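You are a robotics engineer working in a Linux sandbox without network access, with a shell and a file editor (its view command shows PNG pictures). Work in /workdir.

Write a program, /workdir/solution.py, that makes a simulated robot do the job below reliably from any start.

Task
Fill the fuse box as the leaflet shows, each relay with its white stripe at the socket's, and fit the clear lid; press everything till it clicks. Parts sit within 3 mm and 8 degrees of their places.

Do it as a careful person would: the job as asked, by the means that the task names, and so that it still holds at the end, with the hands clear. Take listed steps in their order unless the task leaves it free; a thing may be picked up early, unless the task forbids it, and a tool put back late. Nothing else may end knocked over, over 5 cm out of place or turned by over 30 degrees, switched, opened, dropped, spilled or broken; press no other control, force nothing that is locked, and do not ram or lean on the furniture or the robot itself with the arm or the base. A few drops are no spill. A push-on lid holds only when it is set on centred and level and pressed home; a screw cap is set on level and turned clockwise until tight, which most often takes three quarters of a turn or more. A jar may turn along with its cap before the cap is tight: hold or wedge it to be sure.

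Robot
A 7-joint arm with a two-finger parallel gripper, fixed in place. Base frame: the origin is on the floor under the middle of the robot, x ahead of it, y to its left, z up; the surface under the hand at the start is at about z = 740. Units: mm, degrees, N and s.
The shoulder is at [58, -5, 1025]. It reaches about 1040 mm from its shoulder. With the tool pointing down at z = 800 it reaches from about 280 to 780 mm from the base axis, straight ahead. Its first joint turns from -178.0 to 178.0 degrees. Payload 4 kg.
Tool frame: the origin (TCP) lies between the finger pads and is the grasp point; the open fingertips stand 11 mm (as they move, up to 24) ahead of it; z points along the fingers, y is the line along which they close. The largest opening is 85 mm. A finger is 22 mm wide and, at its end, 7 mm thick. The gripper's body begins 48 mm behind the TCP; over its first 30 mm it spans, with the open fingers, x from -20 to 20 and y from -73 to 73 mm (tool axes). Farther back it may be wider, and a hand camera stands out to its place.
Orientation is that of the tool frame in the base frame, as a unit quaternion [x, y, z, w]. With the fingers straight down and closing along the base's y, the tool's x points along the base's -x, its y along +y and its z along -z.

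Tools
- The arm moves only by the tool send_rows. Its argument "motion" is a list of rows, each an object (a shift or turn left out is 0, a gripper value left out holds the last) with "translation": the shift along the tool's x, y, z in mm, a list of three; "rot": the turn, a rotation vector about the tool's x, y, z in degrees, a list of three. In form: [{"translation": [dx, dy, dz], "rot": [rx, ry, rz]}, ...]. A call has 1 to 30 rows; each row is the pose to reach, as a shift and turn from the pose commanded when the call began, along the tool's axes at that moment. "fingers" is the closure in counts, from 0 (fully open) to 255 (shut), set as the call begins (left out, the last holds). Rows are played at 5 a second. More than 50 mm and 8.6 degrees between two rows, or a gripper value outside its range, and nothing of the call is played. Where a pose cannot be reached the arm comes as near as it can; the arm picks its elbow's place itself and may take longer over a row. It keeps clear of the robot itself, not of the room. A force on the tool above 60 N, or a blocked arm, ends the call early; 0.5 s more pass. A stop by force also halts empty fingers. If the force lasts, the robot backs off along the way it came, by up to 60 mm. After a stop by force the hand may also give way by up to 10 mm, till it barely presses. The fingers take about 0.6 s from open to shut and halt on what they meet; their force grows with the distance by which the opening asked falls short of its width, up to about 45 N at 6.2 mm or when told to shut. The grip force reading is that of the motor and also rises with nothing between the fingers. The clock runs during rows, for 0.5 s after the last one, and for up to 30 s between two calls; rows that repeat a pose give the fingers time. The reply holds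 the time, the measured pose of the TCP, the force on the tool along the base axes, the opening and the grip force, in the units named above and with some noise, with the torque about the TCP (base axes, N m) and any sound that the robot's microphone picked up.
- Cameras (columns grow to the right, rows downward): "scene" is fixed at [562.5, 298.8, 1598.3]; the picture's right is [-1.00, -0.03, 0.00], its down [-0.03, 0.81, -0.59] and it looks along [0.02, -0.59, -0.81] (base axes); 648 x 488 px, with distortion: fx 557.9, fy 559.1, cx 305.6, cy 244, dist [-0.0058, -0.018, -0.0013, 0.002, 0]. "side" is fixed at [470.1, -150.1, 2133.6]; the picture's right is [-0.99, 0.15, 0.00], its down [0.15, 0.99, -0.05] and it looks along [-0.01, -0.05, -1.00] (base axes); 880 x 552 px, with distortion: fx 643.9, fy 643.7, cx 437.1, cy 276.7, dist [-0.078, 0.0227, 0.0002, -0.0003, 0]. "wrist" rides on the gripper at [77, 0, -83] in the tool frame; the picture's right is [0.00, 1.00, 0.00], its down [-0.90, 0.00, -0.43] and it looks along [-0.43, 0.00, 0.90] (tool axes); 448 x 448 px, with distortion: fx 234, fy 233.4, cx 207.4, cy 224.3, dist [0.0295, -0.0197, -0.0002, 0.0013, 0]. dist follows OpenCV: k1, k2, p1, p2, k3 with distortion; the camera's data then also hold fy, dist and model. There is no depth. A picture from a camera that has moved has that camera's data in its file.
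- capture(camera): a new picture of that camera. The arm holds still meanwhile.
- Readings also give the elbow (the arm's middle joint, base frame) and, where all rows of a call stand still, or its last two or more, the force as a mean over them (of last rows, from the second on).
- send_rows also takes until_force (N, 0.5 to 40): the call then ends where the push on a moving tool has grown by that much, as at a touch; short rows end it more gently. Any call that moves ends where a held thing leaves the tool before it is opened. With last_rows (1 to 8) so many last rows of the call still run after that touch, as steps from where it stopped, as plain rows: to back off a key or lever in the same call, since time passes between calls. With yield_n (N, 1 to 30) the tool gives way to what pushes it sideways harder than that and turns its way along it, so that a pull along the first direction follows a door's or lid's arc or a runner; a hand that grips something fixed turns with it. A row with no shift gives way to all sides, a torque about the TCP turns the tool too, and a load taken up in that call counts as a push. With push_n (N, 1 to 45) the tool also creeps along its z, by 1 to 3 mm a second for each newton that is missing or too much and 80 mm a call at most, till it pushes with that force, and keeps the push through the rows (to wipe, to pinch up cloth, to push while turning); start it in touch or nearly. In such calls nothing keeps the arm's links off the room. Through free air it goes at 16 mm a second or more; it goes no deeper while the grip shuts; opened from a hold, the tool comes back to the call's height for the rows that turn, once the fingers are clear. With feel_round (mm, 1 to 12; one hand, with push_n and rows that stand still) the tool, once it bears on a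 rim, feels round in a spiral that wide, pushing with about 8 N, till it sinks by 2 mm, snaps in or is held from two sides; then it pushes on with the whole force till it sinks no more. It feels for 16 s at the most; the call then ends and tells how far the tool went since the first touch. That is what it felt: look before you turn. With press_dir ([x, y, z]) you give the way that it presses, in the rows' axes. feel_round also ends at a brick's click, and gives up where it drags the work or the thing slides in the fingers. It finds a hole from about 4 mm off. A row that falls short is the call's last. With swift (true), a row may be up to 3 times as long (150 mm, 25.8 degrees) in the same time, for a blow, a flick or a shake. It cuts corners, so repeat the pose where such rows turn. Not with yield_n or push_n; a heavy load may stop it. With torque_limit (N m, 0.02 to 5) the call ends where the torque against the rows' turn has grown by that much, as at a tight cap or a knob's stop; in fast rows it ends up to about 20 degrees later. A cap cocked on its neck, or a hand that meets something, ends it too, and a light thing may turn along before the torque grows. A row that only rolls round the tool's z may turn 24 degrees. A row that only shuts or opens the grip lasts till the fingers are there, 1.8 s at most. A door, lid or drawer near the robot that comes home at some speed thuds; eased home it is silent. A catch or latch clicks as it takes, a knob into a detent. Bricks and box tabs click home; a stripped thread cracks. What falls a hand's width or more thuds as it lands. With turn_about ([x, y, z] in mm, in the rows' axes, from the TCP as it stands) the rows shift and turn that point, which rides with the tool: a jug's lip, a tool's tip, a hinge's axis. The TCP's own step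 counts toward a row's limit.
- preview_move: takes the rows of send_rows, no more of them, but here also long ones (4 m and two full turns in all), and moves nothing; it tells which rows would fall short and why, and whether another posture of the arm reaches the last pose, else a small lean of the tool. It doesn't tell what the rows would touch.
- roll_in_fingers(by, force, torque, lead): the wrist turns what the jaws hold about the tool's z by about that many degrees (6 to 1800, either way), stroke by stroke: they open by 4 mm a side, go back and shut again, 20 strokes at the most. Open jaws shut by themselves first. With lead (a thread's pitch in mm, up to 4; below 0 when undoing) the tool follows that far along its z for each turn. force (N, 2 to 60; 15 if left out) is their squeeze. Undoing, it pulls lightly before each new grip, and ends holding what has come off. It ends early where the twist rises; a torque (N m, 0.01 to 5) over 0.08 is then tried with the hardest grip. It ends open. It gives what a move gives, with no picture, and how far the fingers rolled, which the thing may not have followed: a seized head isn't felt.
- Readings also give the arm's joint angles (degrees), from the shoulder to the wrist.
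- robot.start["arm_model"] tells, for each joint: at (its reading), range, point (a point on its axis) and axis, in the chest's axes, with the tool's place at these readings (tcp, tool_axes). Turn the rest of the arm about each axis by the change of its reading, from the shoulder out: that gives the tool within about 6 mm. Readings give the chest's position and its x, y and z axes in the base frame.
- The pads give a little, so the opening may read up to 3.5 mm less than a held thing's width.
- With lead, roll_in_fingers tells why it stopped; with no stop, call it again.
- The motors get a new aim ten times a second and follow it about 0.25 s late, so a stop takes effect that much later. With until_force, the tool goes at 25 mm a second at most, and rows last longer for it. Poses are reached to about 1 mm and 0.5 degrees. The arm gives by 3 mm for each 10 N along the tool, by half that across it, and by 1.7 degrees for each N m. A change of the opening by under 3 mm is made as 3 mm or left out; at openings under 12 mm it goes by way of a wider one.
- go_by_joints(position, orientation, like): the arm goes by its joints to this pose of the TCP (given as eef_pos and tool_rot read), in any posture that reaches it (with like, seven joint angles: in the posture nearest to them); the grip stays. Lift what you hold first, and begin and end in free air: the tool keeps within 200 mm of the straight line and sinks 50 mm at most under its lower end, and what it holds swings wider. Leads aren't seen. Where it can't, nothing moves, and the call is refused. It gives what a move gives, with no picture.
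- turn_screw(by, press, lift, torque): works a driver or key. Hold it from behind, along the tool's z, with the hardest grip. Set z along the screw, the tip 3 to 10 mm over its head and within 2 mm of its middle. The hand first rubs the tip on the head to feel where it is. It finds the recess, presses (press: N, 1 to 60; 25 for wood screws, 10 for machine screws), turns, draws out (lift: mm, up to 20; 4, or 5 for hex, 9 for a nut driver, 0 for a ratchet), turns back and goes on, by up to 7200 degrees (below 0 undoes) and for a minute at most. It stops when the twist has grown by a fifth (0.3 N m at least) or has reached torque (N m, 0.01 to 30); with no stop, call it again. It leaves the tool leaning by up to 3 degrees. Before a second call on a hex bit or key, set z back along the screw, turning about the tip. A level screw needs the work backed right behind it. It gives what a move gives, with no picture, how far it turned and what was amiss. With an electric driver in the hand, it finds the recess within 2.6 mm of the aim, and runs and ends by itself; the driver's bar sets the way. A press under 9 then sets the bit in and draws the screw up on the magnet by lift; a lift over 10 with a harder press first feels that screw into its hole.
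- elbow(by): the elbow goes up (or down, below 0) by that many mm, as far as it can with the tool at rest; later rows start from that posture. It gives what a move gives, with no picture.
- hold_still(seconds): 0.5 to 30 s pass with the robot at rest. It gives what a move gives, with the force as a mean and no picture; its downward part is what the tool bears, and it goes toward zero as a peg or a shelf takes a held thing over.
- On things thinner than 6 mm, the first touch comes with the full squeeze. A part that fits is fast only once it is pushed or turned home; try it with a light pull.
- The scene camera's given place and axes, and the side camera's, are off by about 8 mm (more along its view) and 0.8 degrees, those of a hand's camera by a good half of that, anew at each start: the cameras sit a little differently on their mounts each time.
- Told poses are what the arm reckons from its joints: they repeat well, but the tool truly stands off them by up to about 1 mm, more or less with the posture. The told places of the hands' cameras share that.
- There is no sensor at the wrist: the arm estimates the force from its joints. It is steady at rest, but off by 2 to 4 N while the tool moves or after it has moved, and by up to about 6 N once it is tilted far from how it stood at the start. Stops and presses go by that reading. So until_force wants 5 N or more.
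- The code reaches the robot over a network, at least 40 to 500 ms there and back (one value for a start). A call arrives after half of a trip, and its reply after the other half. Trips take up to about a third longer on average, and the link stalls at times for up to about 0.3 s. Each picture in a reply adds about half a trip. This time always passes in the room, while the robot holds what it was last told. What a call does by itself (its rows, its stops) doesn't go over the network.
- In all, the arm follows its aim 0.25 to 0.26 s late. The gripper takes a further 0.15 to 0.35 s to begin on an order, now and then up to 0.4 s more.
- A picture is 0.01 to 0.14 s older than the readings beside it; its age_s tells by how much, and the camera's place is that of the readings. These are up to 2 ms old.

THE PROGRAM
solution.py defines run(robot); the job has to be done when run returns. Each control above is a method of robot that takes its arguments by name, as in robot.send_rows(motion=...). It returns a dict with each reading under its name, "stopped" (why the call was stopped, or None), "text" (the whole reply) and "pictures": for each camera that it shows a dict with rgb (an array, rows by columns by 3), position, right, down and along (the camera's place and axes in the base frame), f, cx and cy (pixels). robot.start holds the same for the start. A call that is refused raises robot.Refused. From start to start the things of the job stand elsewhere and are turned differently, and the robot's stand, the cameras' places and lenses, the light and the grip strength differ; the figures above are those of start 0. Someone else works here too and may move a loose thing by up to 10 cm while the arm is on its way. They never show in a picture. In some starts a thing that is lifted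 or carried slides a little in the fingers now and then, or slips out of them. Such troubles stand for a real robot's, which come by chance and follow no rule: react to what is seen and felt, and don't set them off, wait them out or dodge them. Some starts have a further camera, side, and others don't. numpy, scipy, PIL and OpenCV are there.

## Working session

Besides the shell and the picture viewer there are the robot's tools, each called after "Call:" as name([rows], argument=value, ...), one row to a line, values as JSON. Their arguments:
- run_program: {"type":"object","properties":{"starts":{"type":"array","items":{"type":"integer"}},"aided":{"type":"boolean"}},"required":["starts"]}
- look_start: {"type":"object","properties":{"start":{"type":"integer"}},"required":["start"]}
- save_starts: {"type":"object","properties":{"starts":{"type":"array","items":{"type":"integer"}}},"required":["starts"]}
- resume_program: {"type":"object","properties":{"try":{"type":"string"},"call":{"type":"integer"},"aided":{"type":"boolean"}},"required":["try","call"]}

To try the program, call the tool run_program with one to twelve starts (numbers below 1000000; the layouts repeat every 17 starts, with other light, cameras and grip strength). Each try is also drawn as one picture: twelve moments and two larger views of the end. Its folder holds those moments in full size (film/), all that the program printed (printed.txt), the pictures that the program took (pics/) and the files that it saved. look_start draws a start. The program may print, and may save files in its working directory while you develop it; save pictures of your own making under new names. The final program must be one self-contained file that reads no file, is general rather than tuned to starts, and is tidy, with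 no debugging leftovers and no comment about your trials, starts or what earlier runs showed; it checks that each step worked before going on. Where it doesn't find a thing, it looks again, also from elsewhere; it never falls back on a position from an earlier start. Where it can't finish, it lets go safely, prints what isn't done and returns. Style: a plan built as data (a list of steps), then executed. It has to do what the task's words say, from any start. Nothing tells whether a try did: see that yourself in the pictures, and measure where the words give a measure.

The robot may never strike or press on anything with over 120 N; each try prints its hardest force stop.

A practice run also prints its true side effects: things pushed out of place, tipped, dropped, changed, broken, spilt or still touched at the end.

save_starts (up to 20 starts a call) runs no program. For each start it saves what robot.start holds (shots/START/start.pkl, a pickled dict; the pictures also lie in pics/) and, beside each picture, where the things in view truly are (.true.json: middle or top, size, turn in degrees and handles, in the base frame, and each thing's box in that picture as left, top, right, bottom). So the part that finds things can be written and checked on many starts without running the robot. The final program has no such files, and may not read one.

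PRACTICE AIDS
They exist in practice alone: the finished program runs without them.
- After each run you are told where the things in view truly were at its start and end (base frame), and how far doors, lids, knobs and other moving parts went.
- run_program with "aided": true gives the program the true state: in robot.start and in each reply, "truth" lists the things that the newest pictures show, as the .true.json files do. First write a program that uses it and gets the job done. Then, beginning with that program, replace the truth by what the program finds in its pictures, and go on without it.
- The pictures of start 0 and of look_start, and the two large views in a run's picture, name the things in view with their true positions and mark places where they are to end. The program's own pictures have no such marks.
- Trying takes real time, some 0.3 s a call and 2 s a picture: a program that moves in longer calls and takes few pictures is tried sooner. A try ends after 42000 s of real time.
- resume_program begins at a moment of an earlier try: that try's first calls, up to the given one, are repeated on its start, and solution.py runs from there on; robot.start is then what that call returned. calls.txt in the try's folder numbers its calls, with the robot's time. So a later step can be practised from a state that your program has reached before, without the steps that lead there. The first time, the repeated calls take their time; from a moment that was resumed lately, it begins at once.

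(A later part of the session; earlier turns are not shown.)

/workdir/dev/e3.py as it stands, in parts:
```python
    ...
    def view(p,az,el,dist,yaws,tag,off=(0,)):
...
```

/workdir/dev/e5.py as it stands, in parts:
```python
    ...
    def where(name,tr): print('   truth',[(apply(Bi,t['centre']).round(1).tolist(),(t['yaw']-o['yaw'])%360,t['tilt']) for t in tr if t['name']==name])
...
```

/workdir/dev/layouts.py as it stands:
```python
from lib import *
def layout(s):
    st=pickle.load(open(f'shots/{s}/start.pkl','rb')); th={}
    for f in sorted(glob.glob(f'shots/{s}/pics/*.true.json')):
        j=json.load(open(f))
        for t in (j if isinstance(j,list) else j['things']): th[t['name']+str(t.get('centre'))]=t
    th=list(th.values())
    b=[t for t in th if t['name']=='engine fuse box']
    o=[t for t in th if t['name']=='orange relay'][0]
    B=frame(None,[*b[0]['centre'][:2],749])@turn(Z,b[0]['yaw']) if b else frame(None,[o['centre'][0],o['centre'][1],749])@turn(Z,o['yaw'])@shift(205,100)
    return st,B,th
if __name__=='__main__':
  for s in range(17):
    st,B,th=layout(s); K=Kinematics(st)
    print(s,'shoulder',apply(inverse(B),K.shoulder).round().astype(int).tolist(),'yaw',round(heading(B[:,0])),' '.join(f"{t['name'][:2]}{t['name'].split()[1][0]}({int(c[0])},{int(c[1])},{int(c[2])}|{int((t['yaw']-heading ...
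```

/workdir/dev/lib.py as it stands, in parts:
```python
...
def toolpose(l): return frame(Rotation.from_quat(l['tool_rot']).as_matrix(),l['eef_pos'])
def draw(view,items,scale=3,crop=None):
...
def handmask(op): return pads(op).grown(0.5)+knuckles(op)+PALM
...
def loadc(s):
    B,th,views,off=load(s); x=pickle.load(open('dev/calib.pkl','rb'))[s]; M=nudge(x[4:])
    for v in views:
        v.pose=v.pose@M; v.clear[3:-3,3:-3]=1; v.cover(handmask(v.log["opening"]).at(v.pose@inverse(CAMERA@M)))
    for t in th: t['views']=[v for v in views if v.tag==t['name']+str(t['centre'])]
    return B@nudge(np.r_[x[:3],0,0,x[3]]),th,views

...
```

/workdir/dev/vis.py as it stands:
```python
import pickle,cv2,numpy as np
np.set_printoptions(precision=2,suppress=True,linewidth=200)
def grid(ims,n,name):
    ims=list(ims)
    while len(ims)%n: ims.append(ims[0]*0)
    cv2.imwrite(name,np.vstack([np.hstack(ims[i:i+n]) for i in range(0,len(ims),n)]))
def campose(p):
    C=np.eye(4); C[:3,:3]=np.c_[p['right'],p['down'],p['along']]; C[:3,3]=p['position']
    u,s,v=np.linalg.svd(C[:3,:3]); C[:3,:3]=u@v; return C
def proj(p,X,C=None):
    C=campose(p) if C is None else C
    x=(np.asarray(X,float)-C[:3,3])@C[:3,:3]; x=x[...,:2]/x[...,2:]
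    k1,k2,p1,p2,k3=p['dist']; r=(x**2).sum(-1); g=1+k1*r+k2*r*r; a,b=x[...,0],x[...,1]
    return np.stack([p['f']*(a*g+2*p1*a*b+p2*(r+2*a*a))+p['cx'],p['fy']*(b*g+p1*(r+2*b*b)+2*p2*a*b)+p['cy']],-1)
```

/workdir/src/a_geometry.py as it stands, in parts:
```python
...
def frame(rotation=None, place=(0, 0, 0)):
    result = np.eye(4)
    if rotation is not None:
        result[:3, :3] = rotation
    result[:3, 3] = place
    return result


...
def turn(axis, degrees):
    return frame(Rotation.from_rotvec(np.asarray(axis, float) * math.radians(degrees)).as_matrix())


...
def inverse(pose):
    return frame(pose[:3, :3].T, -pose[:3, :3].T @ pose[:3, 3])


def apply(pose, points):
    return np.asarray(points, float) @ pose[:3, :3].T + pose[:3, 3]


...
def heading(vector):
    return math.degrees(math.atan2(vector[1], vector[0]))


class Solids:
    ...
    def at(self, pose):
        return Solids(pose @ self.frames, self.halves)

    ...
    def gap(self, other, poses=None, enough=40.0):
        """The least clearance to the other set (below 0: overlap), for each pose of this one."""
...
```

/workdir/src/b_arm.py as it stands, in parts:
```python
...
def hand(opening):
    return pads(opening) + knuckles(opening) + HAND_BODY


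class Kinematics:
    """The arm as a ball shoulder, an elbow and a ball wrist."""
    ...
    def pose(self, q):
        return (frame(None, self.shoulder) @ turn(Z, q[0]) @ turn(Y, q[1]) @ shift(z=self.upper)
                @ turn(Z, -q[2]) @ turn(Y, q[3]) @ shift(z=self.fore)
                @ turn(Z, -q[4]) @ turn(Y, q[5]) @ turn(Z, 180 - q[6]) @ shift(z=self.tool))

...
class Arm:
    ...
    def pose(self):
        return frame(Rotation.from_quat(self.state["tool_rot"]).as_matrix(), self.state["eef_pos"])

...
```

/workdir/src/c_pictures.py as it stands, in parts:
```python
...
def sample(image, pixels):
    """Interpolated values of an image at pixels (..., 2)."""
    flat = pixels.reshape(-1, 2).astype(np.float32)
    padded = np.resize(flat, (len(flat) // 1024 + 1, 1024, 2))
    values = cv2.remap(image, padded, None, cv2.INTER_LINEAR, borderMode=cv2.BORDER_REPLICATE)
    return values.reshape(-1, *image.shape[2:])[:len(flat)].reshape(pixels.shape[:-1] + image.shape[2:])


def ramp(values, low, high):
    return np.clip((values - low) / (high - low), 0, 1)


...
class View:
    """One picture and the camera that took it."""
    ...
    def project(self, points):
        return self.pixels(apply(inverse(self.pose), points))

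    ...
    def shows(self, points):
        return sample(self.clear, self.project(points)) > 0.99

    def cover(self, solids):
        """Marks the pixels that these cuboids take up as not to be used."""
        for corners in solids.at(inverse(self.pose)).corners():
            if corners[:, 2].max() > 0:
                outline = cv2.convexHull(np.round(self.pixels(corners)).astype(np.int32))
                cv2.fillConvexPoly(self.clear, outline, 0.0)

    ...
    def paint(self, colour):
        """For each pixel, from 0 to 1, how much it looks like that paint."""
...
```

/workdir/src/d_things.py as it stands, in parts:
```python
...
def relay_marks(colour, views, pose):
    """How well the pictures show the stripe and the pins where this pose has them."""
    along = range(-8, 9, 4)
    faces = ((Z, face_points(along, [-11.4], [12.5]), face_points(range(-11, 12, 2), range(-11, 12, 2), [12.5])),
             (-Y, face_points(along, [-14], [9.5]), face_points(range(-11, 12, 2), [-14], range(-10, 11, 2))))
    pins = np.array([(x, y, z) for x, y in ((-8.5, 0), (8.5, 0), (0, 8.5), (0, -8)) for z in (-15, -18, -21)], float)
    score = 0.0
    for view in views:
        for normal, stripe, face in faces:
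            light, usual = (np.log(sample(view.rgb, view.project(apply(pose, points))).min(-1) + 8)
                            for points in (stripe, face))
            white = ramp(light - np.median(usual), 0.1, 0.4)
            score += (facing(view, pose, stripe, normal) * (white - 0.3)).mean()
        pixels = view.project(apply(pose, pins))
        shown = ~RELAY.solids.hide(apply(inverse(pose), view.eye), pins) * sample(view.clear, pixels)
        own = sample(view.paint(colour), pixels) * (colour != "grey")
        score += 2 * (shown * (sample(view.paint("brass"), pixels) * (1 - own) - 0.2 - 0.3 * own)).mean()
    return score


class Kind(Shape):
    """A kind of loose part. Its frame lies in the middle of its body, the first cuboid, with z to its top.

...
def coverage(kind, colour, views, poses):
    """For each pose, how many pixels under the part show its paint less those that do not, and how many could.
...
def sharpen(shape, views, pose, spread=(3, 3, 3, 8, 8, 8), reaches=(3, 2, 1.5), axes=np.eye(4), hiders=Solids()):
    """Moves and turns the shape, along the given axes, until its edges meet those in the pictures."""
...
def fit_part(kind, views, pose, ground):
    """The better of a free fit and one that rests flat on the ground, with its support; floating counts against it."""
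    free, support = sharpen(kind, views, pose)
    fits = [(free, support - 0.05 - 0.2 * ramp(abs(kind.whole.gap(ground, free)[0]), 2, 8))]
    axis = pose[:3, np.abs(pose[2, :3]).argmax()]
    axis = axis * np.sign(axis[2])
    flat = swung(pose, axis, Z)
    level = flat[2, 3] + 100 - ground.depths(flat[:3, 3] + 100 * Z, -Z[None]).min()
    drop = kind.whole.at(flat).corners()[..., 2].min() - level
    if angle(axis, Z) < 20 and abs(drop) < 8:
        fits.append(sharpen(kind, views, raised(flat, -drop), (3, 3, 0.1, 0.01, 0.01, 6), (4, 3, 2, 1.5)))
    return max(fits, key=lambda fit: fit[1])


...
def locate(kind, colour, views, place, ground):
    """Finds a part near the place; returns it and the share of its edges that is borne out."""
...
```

```bash
cd /workdir && cat > dev/t2.py <<'E'
from lib import *
import lib
B,th,views=loadc(6); ground=GROUND.at(B)
t=[t for t in th if t['name']=='blue relay'][0]; vs=t['views']; print(t)
part,su=locate(RELAY,'blue',vs,np.array(t['centre']),ground)
for m,p in lib.OPT: print(round(m,2),p[:3,2],p[:3,3],relay_marks('blue',vs,p))
ims=[]
for yaw in (0,90,180,270):
    P=frame(None,np.array(t['centre'])-(0,0,5.5))@turn(Z,t['yaw']+yaw)@turn(X,180)
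    p,su=fit_part(RELAY,vs,P,ground); print(yaw,p[:3,3],su,relay_marks('blue',vs,p),sharpen(RELAY.plain,vs,P)[1],coverage(RELAY,'blue',vs,P))
for v in vs: ims.append(draw(v,[(RELAY.plain,P,(0,0,255))],4,(np.array(t['centre']),45)))
grid(ims,3,'v/a.png')
E
python dev/t2.py
```

```text
{'name': 'blue relay', 'centre': [507.0, -216.0, 758.0], 'size': [28.0, 28.0, 36.0], 'yaw': 121.0, 'tilt': 180, 'foot_top_z': [740.0, 776.0], 'views': [<lib.View object at 0x7f127f76eba0>, <lib.View object at 0x7f127f76e4e0>, <lib.View object at 0x7f127f76e570>]}
0.89 [0.04 0.02 1.  ] [ 505.96 -216.04  751.66] 0.009802701499039591
0.52 [-0. -0. -1.] [ 505.98 -215.97  752.7 ] -1.5799086716687647
0.52 [ 0.86  0.52 -0.04] [ 506.62 -215.61  750.66] -1.01171417764897
0.43 [-0.5   0.86 -0.  ] [ 505.15 -215.14  754.24] -0.8920742197209396
0.41 [-0.86 -0.52 -0.02] [ 506.12 -216.04  752.55] -0.9850168085801511
0.08 [ 0.49 -0.87 -0.  ] [ 505.58 -215.55  754.22] -1.1227406147345462
0 [ 506.23 -215.81  752.7 ] 0.39529364531667266 -1.4422191854949564 0.4554122005527915 (array([6391.07]), array([7449.81]))
90 [ 506.31 -215.83  752.7 ] 0.4066317646988829 -1.4860725635034444 0.45390630966873263 (array([6391.07]), array([7449.81]))
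180 [ 506.01 -215.96  752.7 ] 0.4200934261888125 -1.5773072760106333 0.453438657841288 (array([6391.07]), array([7449.81]))
270 [ 506.28 -215.84  752.71] 0.4211036511839723 -1.4398133625808378 0.45442149581408176 (array([6391.07]), array([7449.81]))
```

View /workdir/v/a.png

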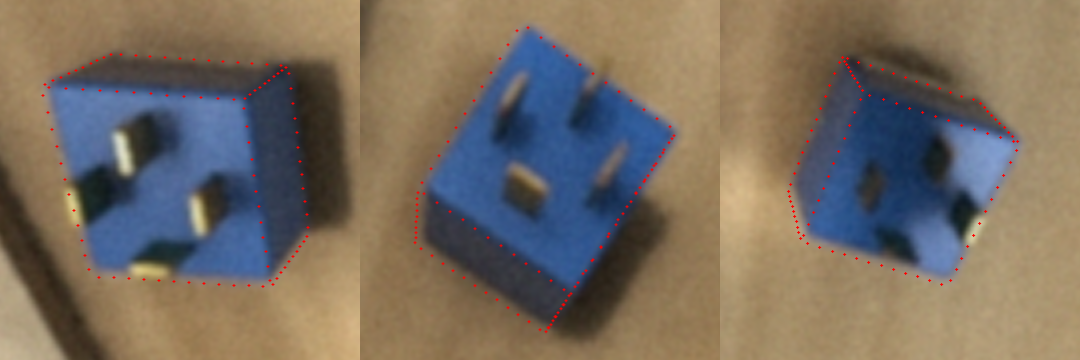

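```bash
cd /workdir && python - <<'E'
p='src/d_things.py'; s=open(p).read()
s=s.replace('''        own = sample(view.paint(colour), pixels) * (colour != "grey")
        score += 2 * (shown * (sample(view.paint("brass"), pixels) * (1 - own) - 0.2 - 0.3 * own)).mean()
''','''        own = sample(view.paint(colour), pixels)
        if pose[2, 2] < -0.7:
            score += 2 * (shown * (0.7 - own)).mean()
        else:
            own *= colour != "grey"
            score += 2 * (shown * (sample(view.paint("brass"), pixels) * (1 - own) - 0.2 - 0.3 * own)).mean()
''')
s=s.replace('''    fits = [(free, support - 0.05 - 0.2 * ramp(abs(kind.whole.gap(ground, free)[0]), 2, 8))]
''','''    gap = kind.whole.gap(ground, free)[0]
    fits = [(free, support - 0.05 - 0.2 * ramp(gap, 2, 8) - 0.6 * ramp(-gap, 2, 10))]
''')
s=s.replace("with its support; floating counts against it.","with its support.")
open(p,'w').write(s)
E
python dev/t2.py; (python dev/t.py 5 6 10 > /tmp/a.txt &  python dev/t.py 11 13 14 15 > /tmp/b.txt; wait); cat /tmp/a.txt /tmp/b.txt | grep -v '^  '
```

```text
{'name': 'blue relay', 'centre': [507.0, -216.0, 758.0], 'size': [28.0, 28.0, 36.0], 'yaw': 121.0, 'tilt': 180, 'foot_top_z': [740.0, 776.0], 'views': [<lib.View object at 0x7f6570d72ba0>, <lib.View object at 0x7f6570d724e0>, <lib.View object at 0x7f6570d72570>]}
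4.84 [-0. -0. -1.] [ 505.98 -215.97  752.7 ] 2.73711335391641
0.53 [0.86 0.52 0.  ] [ 506.38 -215.77  754.17] -0.9737004452268878
0.43 [-0.5   0.86 -0.  ] [ 505.15 -215.14  754.24] -0.8920742197209396
0.41 [-0.86 -0.52 -0.02] [ 506.12 -216.04  752.55] -0.9850168085801511
0.08 [ 0.49 -0.87 -0.  ] [ 505.58 -215.55  754.22] -1.1227406147345462
-1.11 [0.04 0.02 1.  ] [ 505.96 -216.04  751.66] 0.009802701499039591
0 [ 506.23 -215.81  752.7 ] 0.39529364531667266 2.940569979286614 0.4554122005527915 (array([6391.07]), array([7449.81]))
90 [ 506.31 -215.83  752.7 ] 0.4066317646988829 2.7960930234449504 0.45390630966873263 (array([6391.07]), array([7449.81]))
180 [ 506.01 -215.96  752.7 ] 0.4200934261888125 2.7448648591040365 0.453438657841288 (array([6391.07]), array([7449.81]))
270 [ 506.28 -215.84  752.71] 0.4211036511839723 2.874548507708011 0.45442149581408176 (array([6391.07]), array([7449.81]))
5 750.5394092779276
 grr0:3.0/0.0 blr90:4.7/0.0 grr90:2.1/0.0 orr0:2.6/0.0 yef90:0.7/1.5 ref90:0.7/1.1 grf90:0.8/0.9 pif90:0.7/0.9 grf90:1.0/1.1 blf90:0.8/1.2 pif90:0.8/1.0 whf0:1.3/0.9
6 749.2289304257647
 grr0:2.9/0.0 blr180:4.3/0.0 grr90:3.3/0.0 orr0:2.9/0.0 yef90:0.6/1.0 ref90:0.7/0.9 grf90:0.7/0.6 pif90:0.6/0.9 grf90:0.6/1.1 blf90:0.4/0.8 pif90:0.6/0.7 whf0:1.5/0.8
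10 749.6503803116796
 grr0:2.9/0.0 blr90:4.8/0.0 grr90:4.3/0.0 orr0:2.1/0.0 yef90:0.6/0.8 ref0:4.8/0.9 grf90:0.6/0.9 pif67:0.9/0.8 grf90:0.9/1.0 blf64:0.8/1.0 pif90:0.7/0.7 whf0:1.5/0.8
11 749.7500976888323
 grr0:3.3/0.0 blr65:4.5/0.0 grr90:3.1/0.0 orr0:3.0/0.0 yef90:0.5/0.9 ref90:0.8/1.0 grf90:0.8/1.0 pif90:0.7/1.0 grf90:0.8/1.1 blf90:0.8/1.0 pif90:0.7/1.0 whf0:1.4/0.8
13 749.17208525554
 grr0:3.1/0.0 blr90:3.9/0.0 orr0:3.0/0.0 yef90:0.6/1.0 ref90:0.6/0.3 grf90:0.7/0.7 pif90:0.8/1.0 grf0:5.0/1.0 blf90:0.5/0.7 pif90:0.7/1.0 whf0:1.5/0.9
14 747.5651705114263
 grr0:2.7/0.0 blr90:4.2/0.0 grr106:4.4/0.0 orr0:1.9/0.0 yef90:0.6/0.7 ref90:0.8/0.5 grf90:0.7/0.7 pif90:0.7/1.0 grf0:5.1/0.7 blf90:0.3/0.8 pif90:0.5/0.7 whf0:1.5/0.7
15 749.4905894335217
 grr0:2.8/0.0 blr90:1.7/0.0 grr80:3.4/0.0 orr0:2.5/0.0 yef73:0.7/0.9 ref90:0.6/0.9 grf90:0.5/0.6 pif90:0.7/0.9 grf90:0.5/0.9 blf90:0.3/0.7 pif90:0.6/0.8 whf0:1.5/0.6
```

```bash
cd /workdir && cat > src/e_bench.py <<'E'


# ---------------------------------------------------------------- looking over the bench

def box_guesses(view, level, robot_place):
    """Where the picture shows a dark oblong like the box on lighter, warmer ground: (merit, frame), best first."""
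    cell = 4.0
    xs, ys = np.meshgrid(np.arange(-300, 1000, cell), np.arange(-950, 950, cell))
    points = np.dstack([xs, ys, np.full_like(xs, level + 20)])
    logs = np.log(sample(cv2.GaussianBlur(view.rgb, (0, 0), 1.0), view.project(points)) + 20)
    light = 2 * logs[..., 0] - logs[..., 2]
    shown = view.shows(points).astype(np.float32)
    around = np.dstack(np.meshgrid(*[np.arange(-45, 46) * cell] * 2))

    def statistics(region):
        kernel = (region / region.sum()).astype(np.float32)
        share, first, second = (cv2.filter2D(shown * light ** k, -1, kernel, borderType=cv2.BORDER_CONSTANT)
                                for k in range(3))
        mean = first / np.maximum(share, 0.01)
        return share, mean, np.sqrt(np.maximum(second / np.maximum(share, 0.01) - mean ** 2, 0))

    merit, yaws = np.zeros_like(xs), np.zeros_like(xs)
    for yaw in range(0, 180, 5):
        sizes = np.abs(around @ turn(Z, yaw)[:2, :2])
        inner = statistics((sizes < (98, 60)).all(-1))
        ring = statistics((sizes < (135, 97)).all(-1) & ~(sizes < (108, 70)).all(-1))
        score = (ring[1] - inner[1] - ring[2] - 0.5 * inner[2]) * ramp(np.minimum(inner[0], ring[0]), 0.5, 0.9)
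        merit, yaws = np.maximum(merit, score), np.where(score > merit, yaw, yaws)
    guesses = []
    while len(guesses) < 2 and merit.max() > 0.15:
        best = np.unravel_index(merit.argmax(), merit.shape)
        box = frame(None, (xs[best], ys[best], level)) @ turn(Z, yaws[best])
        guesses.append((merit[best], box if apply(inverse(box), robot_place)[1] < 0 else box @ turn(Z, 180)))
        merit[np.hypot(xs - xs[best], ys - ys[best]) < 150] = 0
    return guesses
E
cat > dev/t.py <<'E'
from layouts import *
for s in map(int,sys.argv[1:]):
    st,B,th=layout(s); K=Kinematics(st); line=f'{s}'
    for cam,p in st['pictures'].items():
        v=View(p); T=toolpose(st)
        if cam=='wrist': v.cover(handmask(85).at(T))
        else: v.cover(hand(85).at(T))
        t=time.time(); g=box_guesses(v,749,K.shoulder)
        line+=f' | {cam} '+' '.join(f"{m:.2f}:({d[0,3]:.0f},{d[1,3]:.0f},{heading(d[:,0]):.0f})" for m,b in g for d in [inverse(B)@b])
    print(line,f'{time.time()-t:.1f}s')
E
(python dev/t.py 0 1 2 3 4 5 6 7 8 > /tmp/a.txt &  python dev/t.py 9 10 11 12 13 14 15 16 > /tmp/b.txt; wait); cat /tmp/a.txt /tmp/b.txt
```

```text
0 | scene 0.94:(-9,-0,-0) 0.39:(-247,34,-0) | wrist  | side 0.53:(5,-14,-0) 0.36:(-235,22,-0) 1.6s
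1 | scene 0.85:(-15,5,-0) 0.49:(274,-493,-0) | wrist 0.48:(5,13,10) | side  1.5s
2 | scene 0.59:(-23,8,5) 0.30:(-300,42,15) | wrist  | side 0.68:(0,14,-0) 0.44:(-288,54,10) 1.6s
3 | scene 0.85:(3,0,-0) 0.18:(-274,28,-0) | wrist 0.24:(-8,0,15) | side 0.36:(-257,11,5) 1.7s
4 | scene 0.99:(-49,-9,-0) 0.37:(163,-492,-0) | wrist  | side 0.62:(-1,-6,-0) 0.40:(-292,59,15) 1.7s
5 | scene 0.79:(13,2,-0) 0.27:(-261,45,-50) | wrist 0.73:(2,2,-0) 0.24:(-272,33,-55) | side 0.29:(-281,36,-45) 1.6s
6 | scene 0.57:(10,12,5) 0.18:(129,238,-15) | wrist  | side 0.82:(7,-8,-0) 0.20:(-202,26,80) 1.7s
7 | scene 0.98:(-13,0,-0) 0.34:(-256,34,-0) | wrist  | side 0.67:(-4,-2,-0) 0.43:(-247,32,-0) 1.6s
8 | scene 0.65:(-23,-9,5) 0.36:(-4,-510,-0) | wrist 0.77:(8,-1,-0) | side 0.36:(-272,47,15) 1.6s
9 | scene 0.92:(8,-19,-0) | wrist 0.83:(4,1,-0) 0.32:(-236,9,-5) | side 0.68:(4,1,-0) 1.8s
10 | scene 0.84:(-18,-1,-0) 0.23:(-281,47,100) | wrist 0.34:(8,2,5) | side 0.85:(-6,5,-0) 0.35:(-284,50,105) 1.9s
11 | scene 0.56:(-11,2,5) | wrist 0.61:(4,5,-5) | side 0.28:(-234,28,-0) 1.6s
12 | scene 0.74:(-1,5,-0) 0.23:(-250,39,-15) | wrist  | side 0.67:(2,-3,-0) 0.34:(-250,34,-20) 1.6s
13 | scene 0.92:(18,8,-0) 0.33:(-228,45,-5) | wrist  | side 0.27:(-228,33,-0) 1.7s
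14 | scene 0.76:(10,-31,-0) | wrist 0.46:(14,-7,-5) | side 0.63:(-6,-3,-0) 0.44:(442,-471,-160) 1.7s
15 | scene 0.97:(11,1,-0) 0.15:(-238,52,25) | wrist  | side 0.71:(5,-5,-0) 0.29:(-252,44,25) 1.8s
16 | scene 0.70:(6,2,-0) | wrist 0.65:(18,2,-5) | side 0.76:(6,-15,-0) 0.71:(349,-504,-120) 1.6s
```

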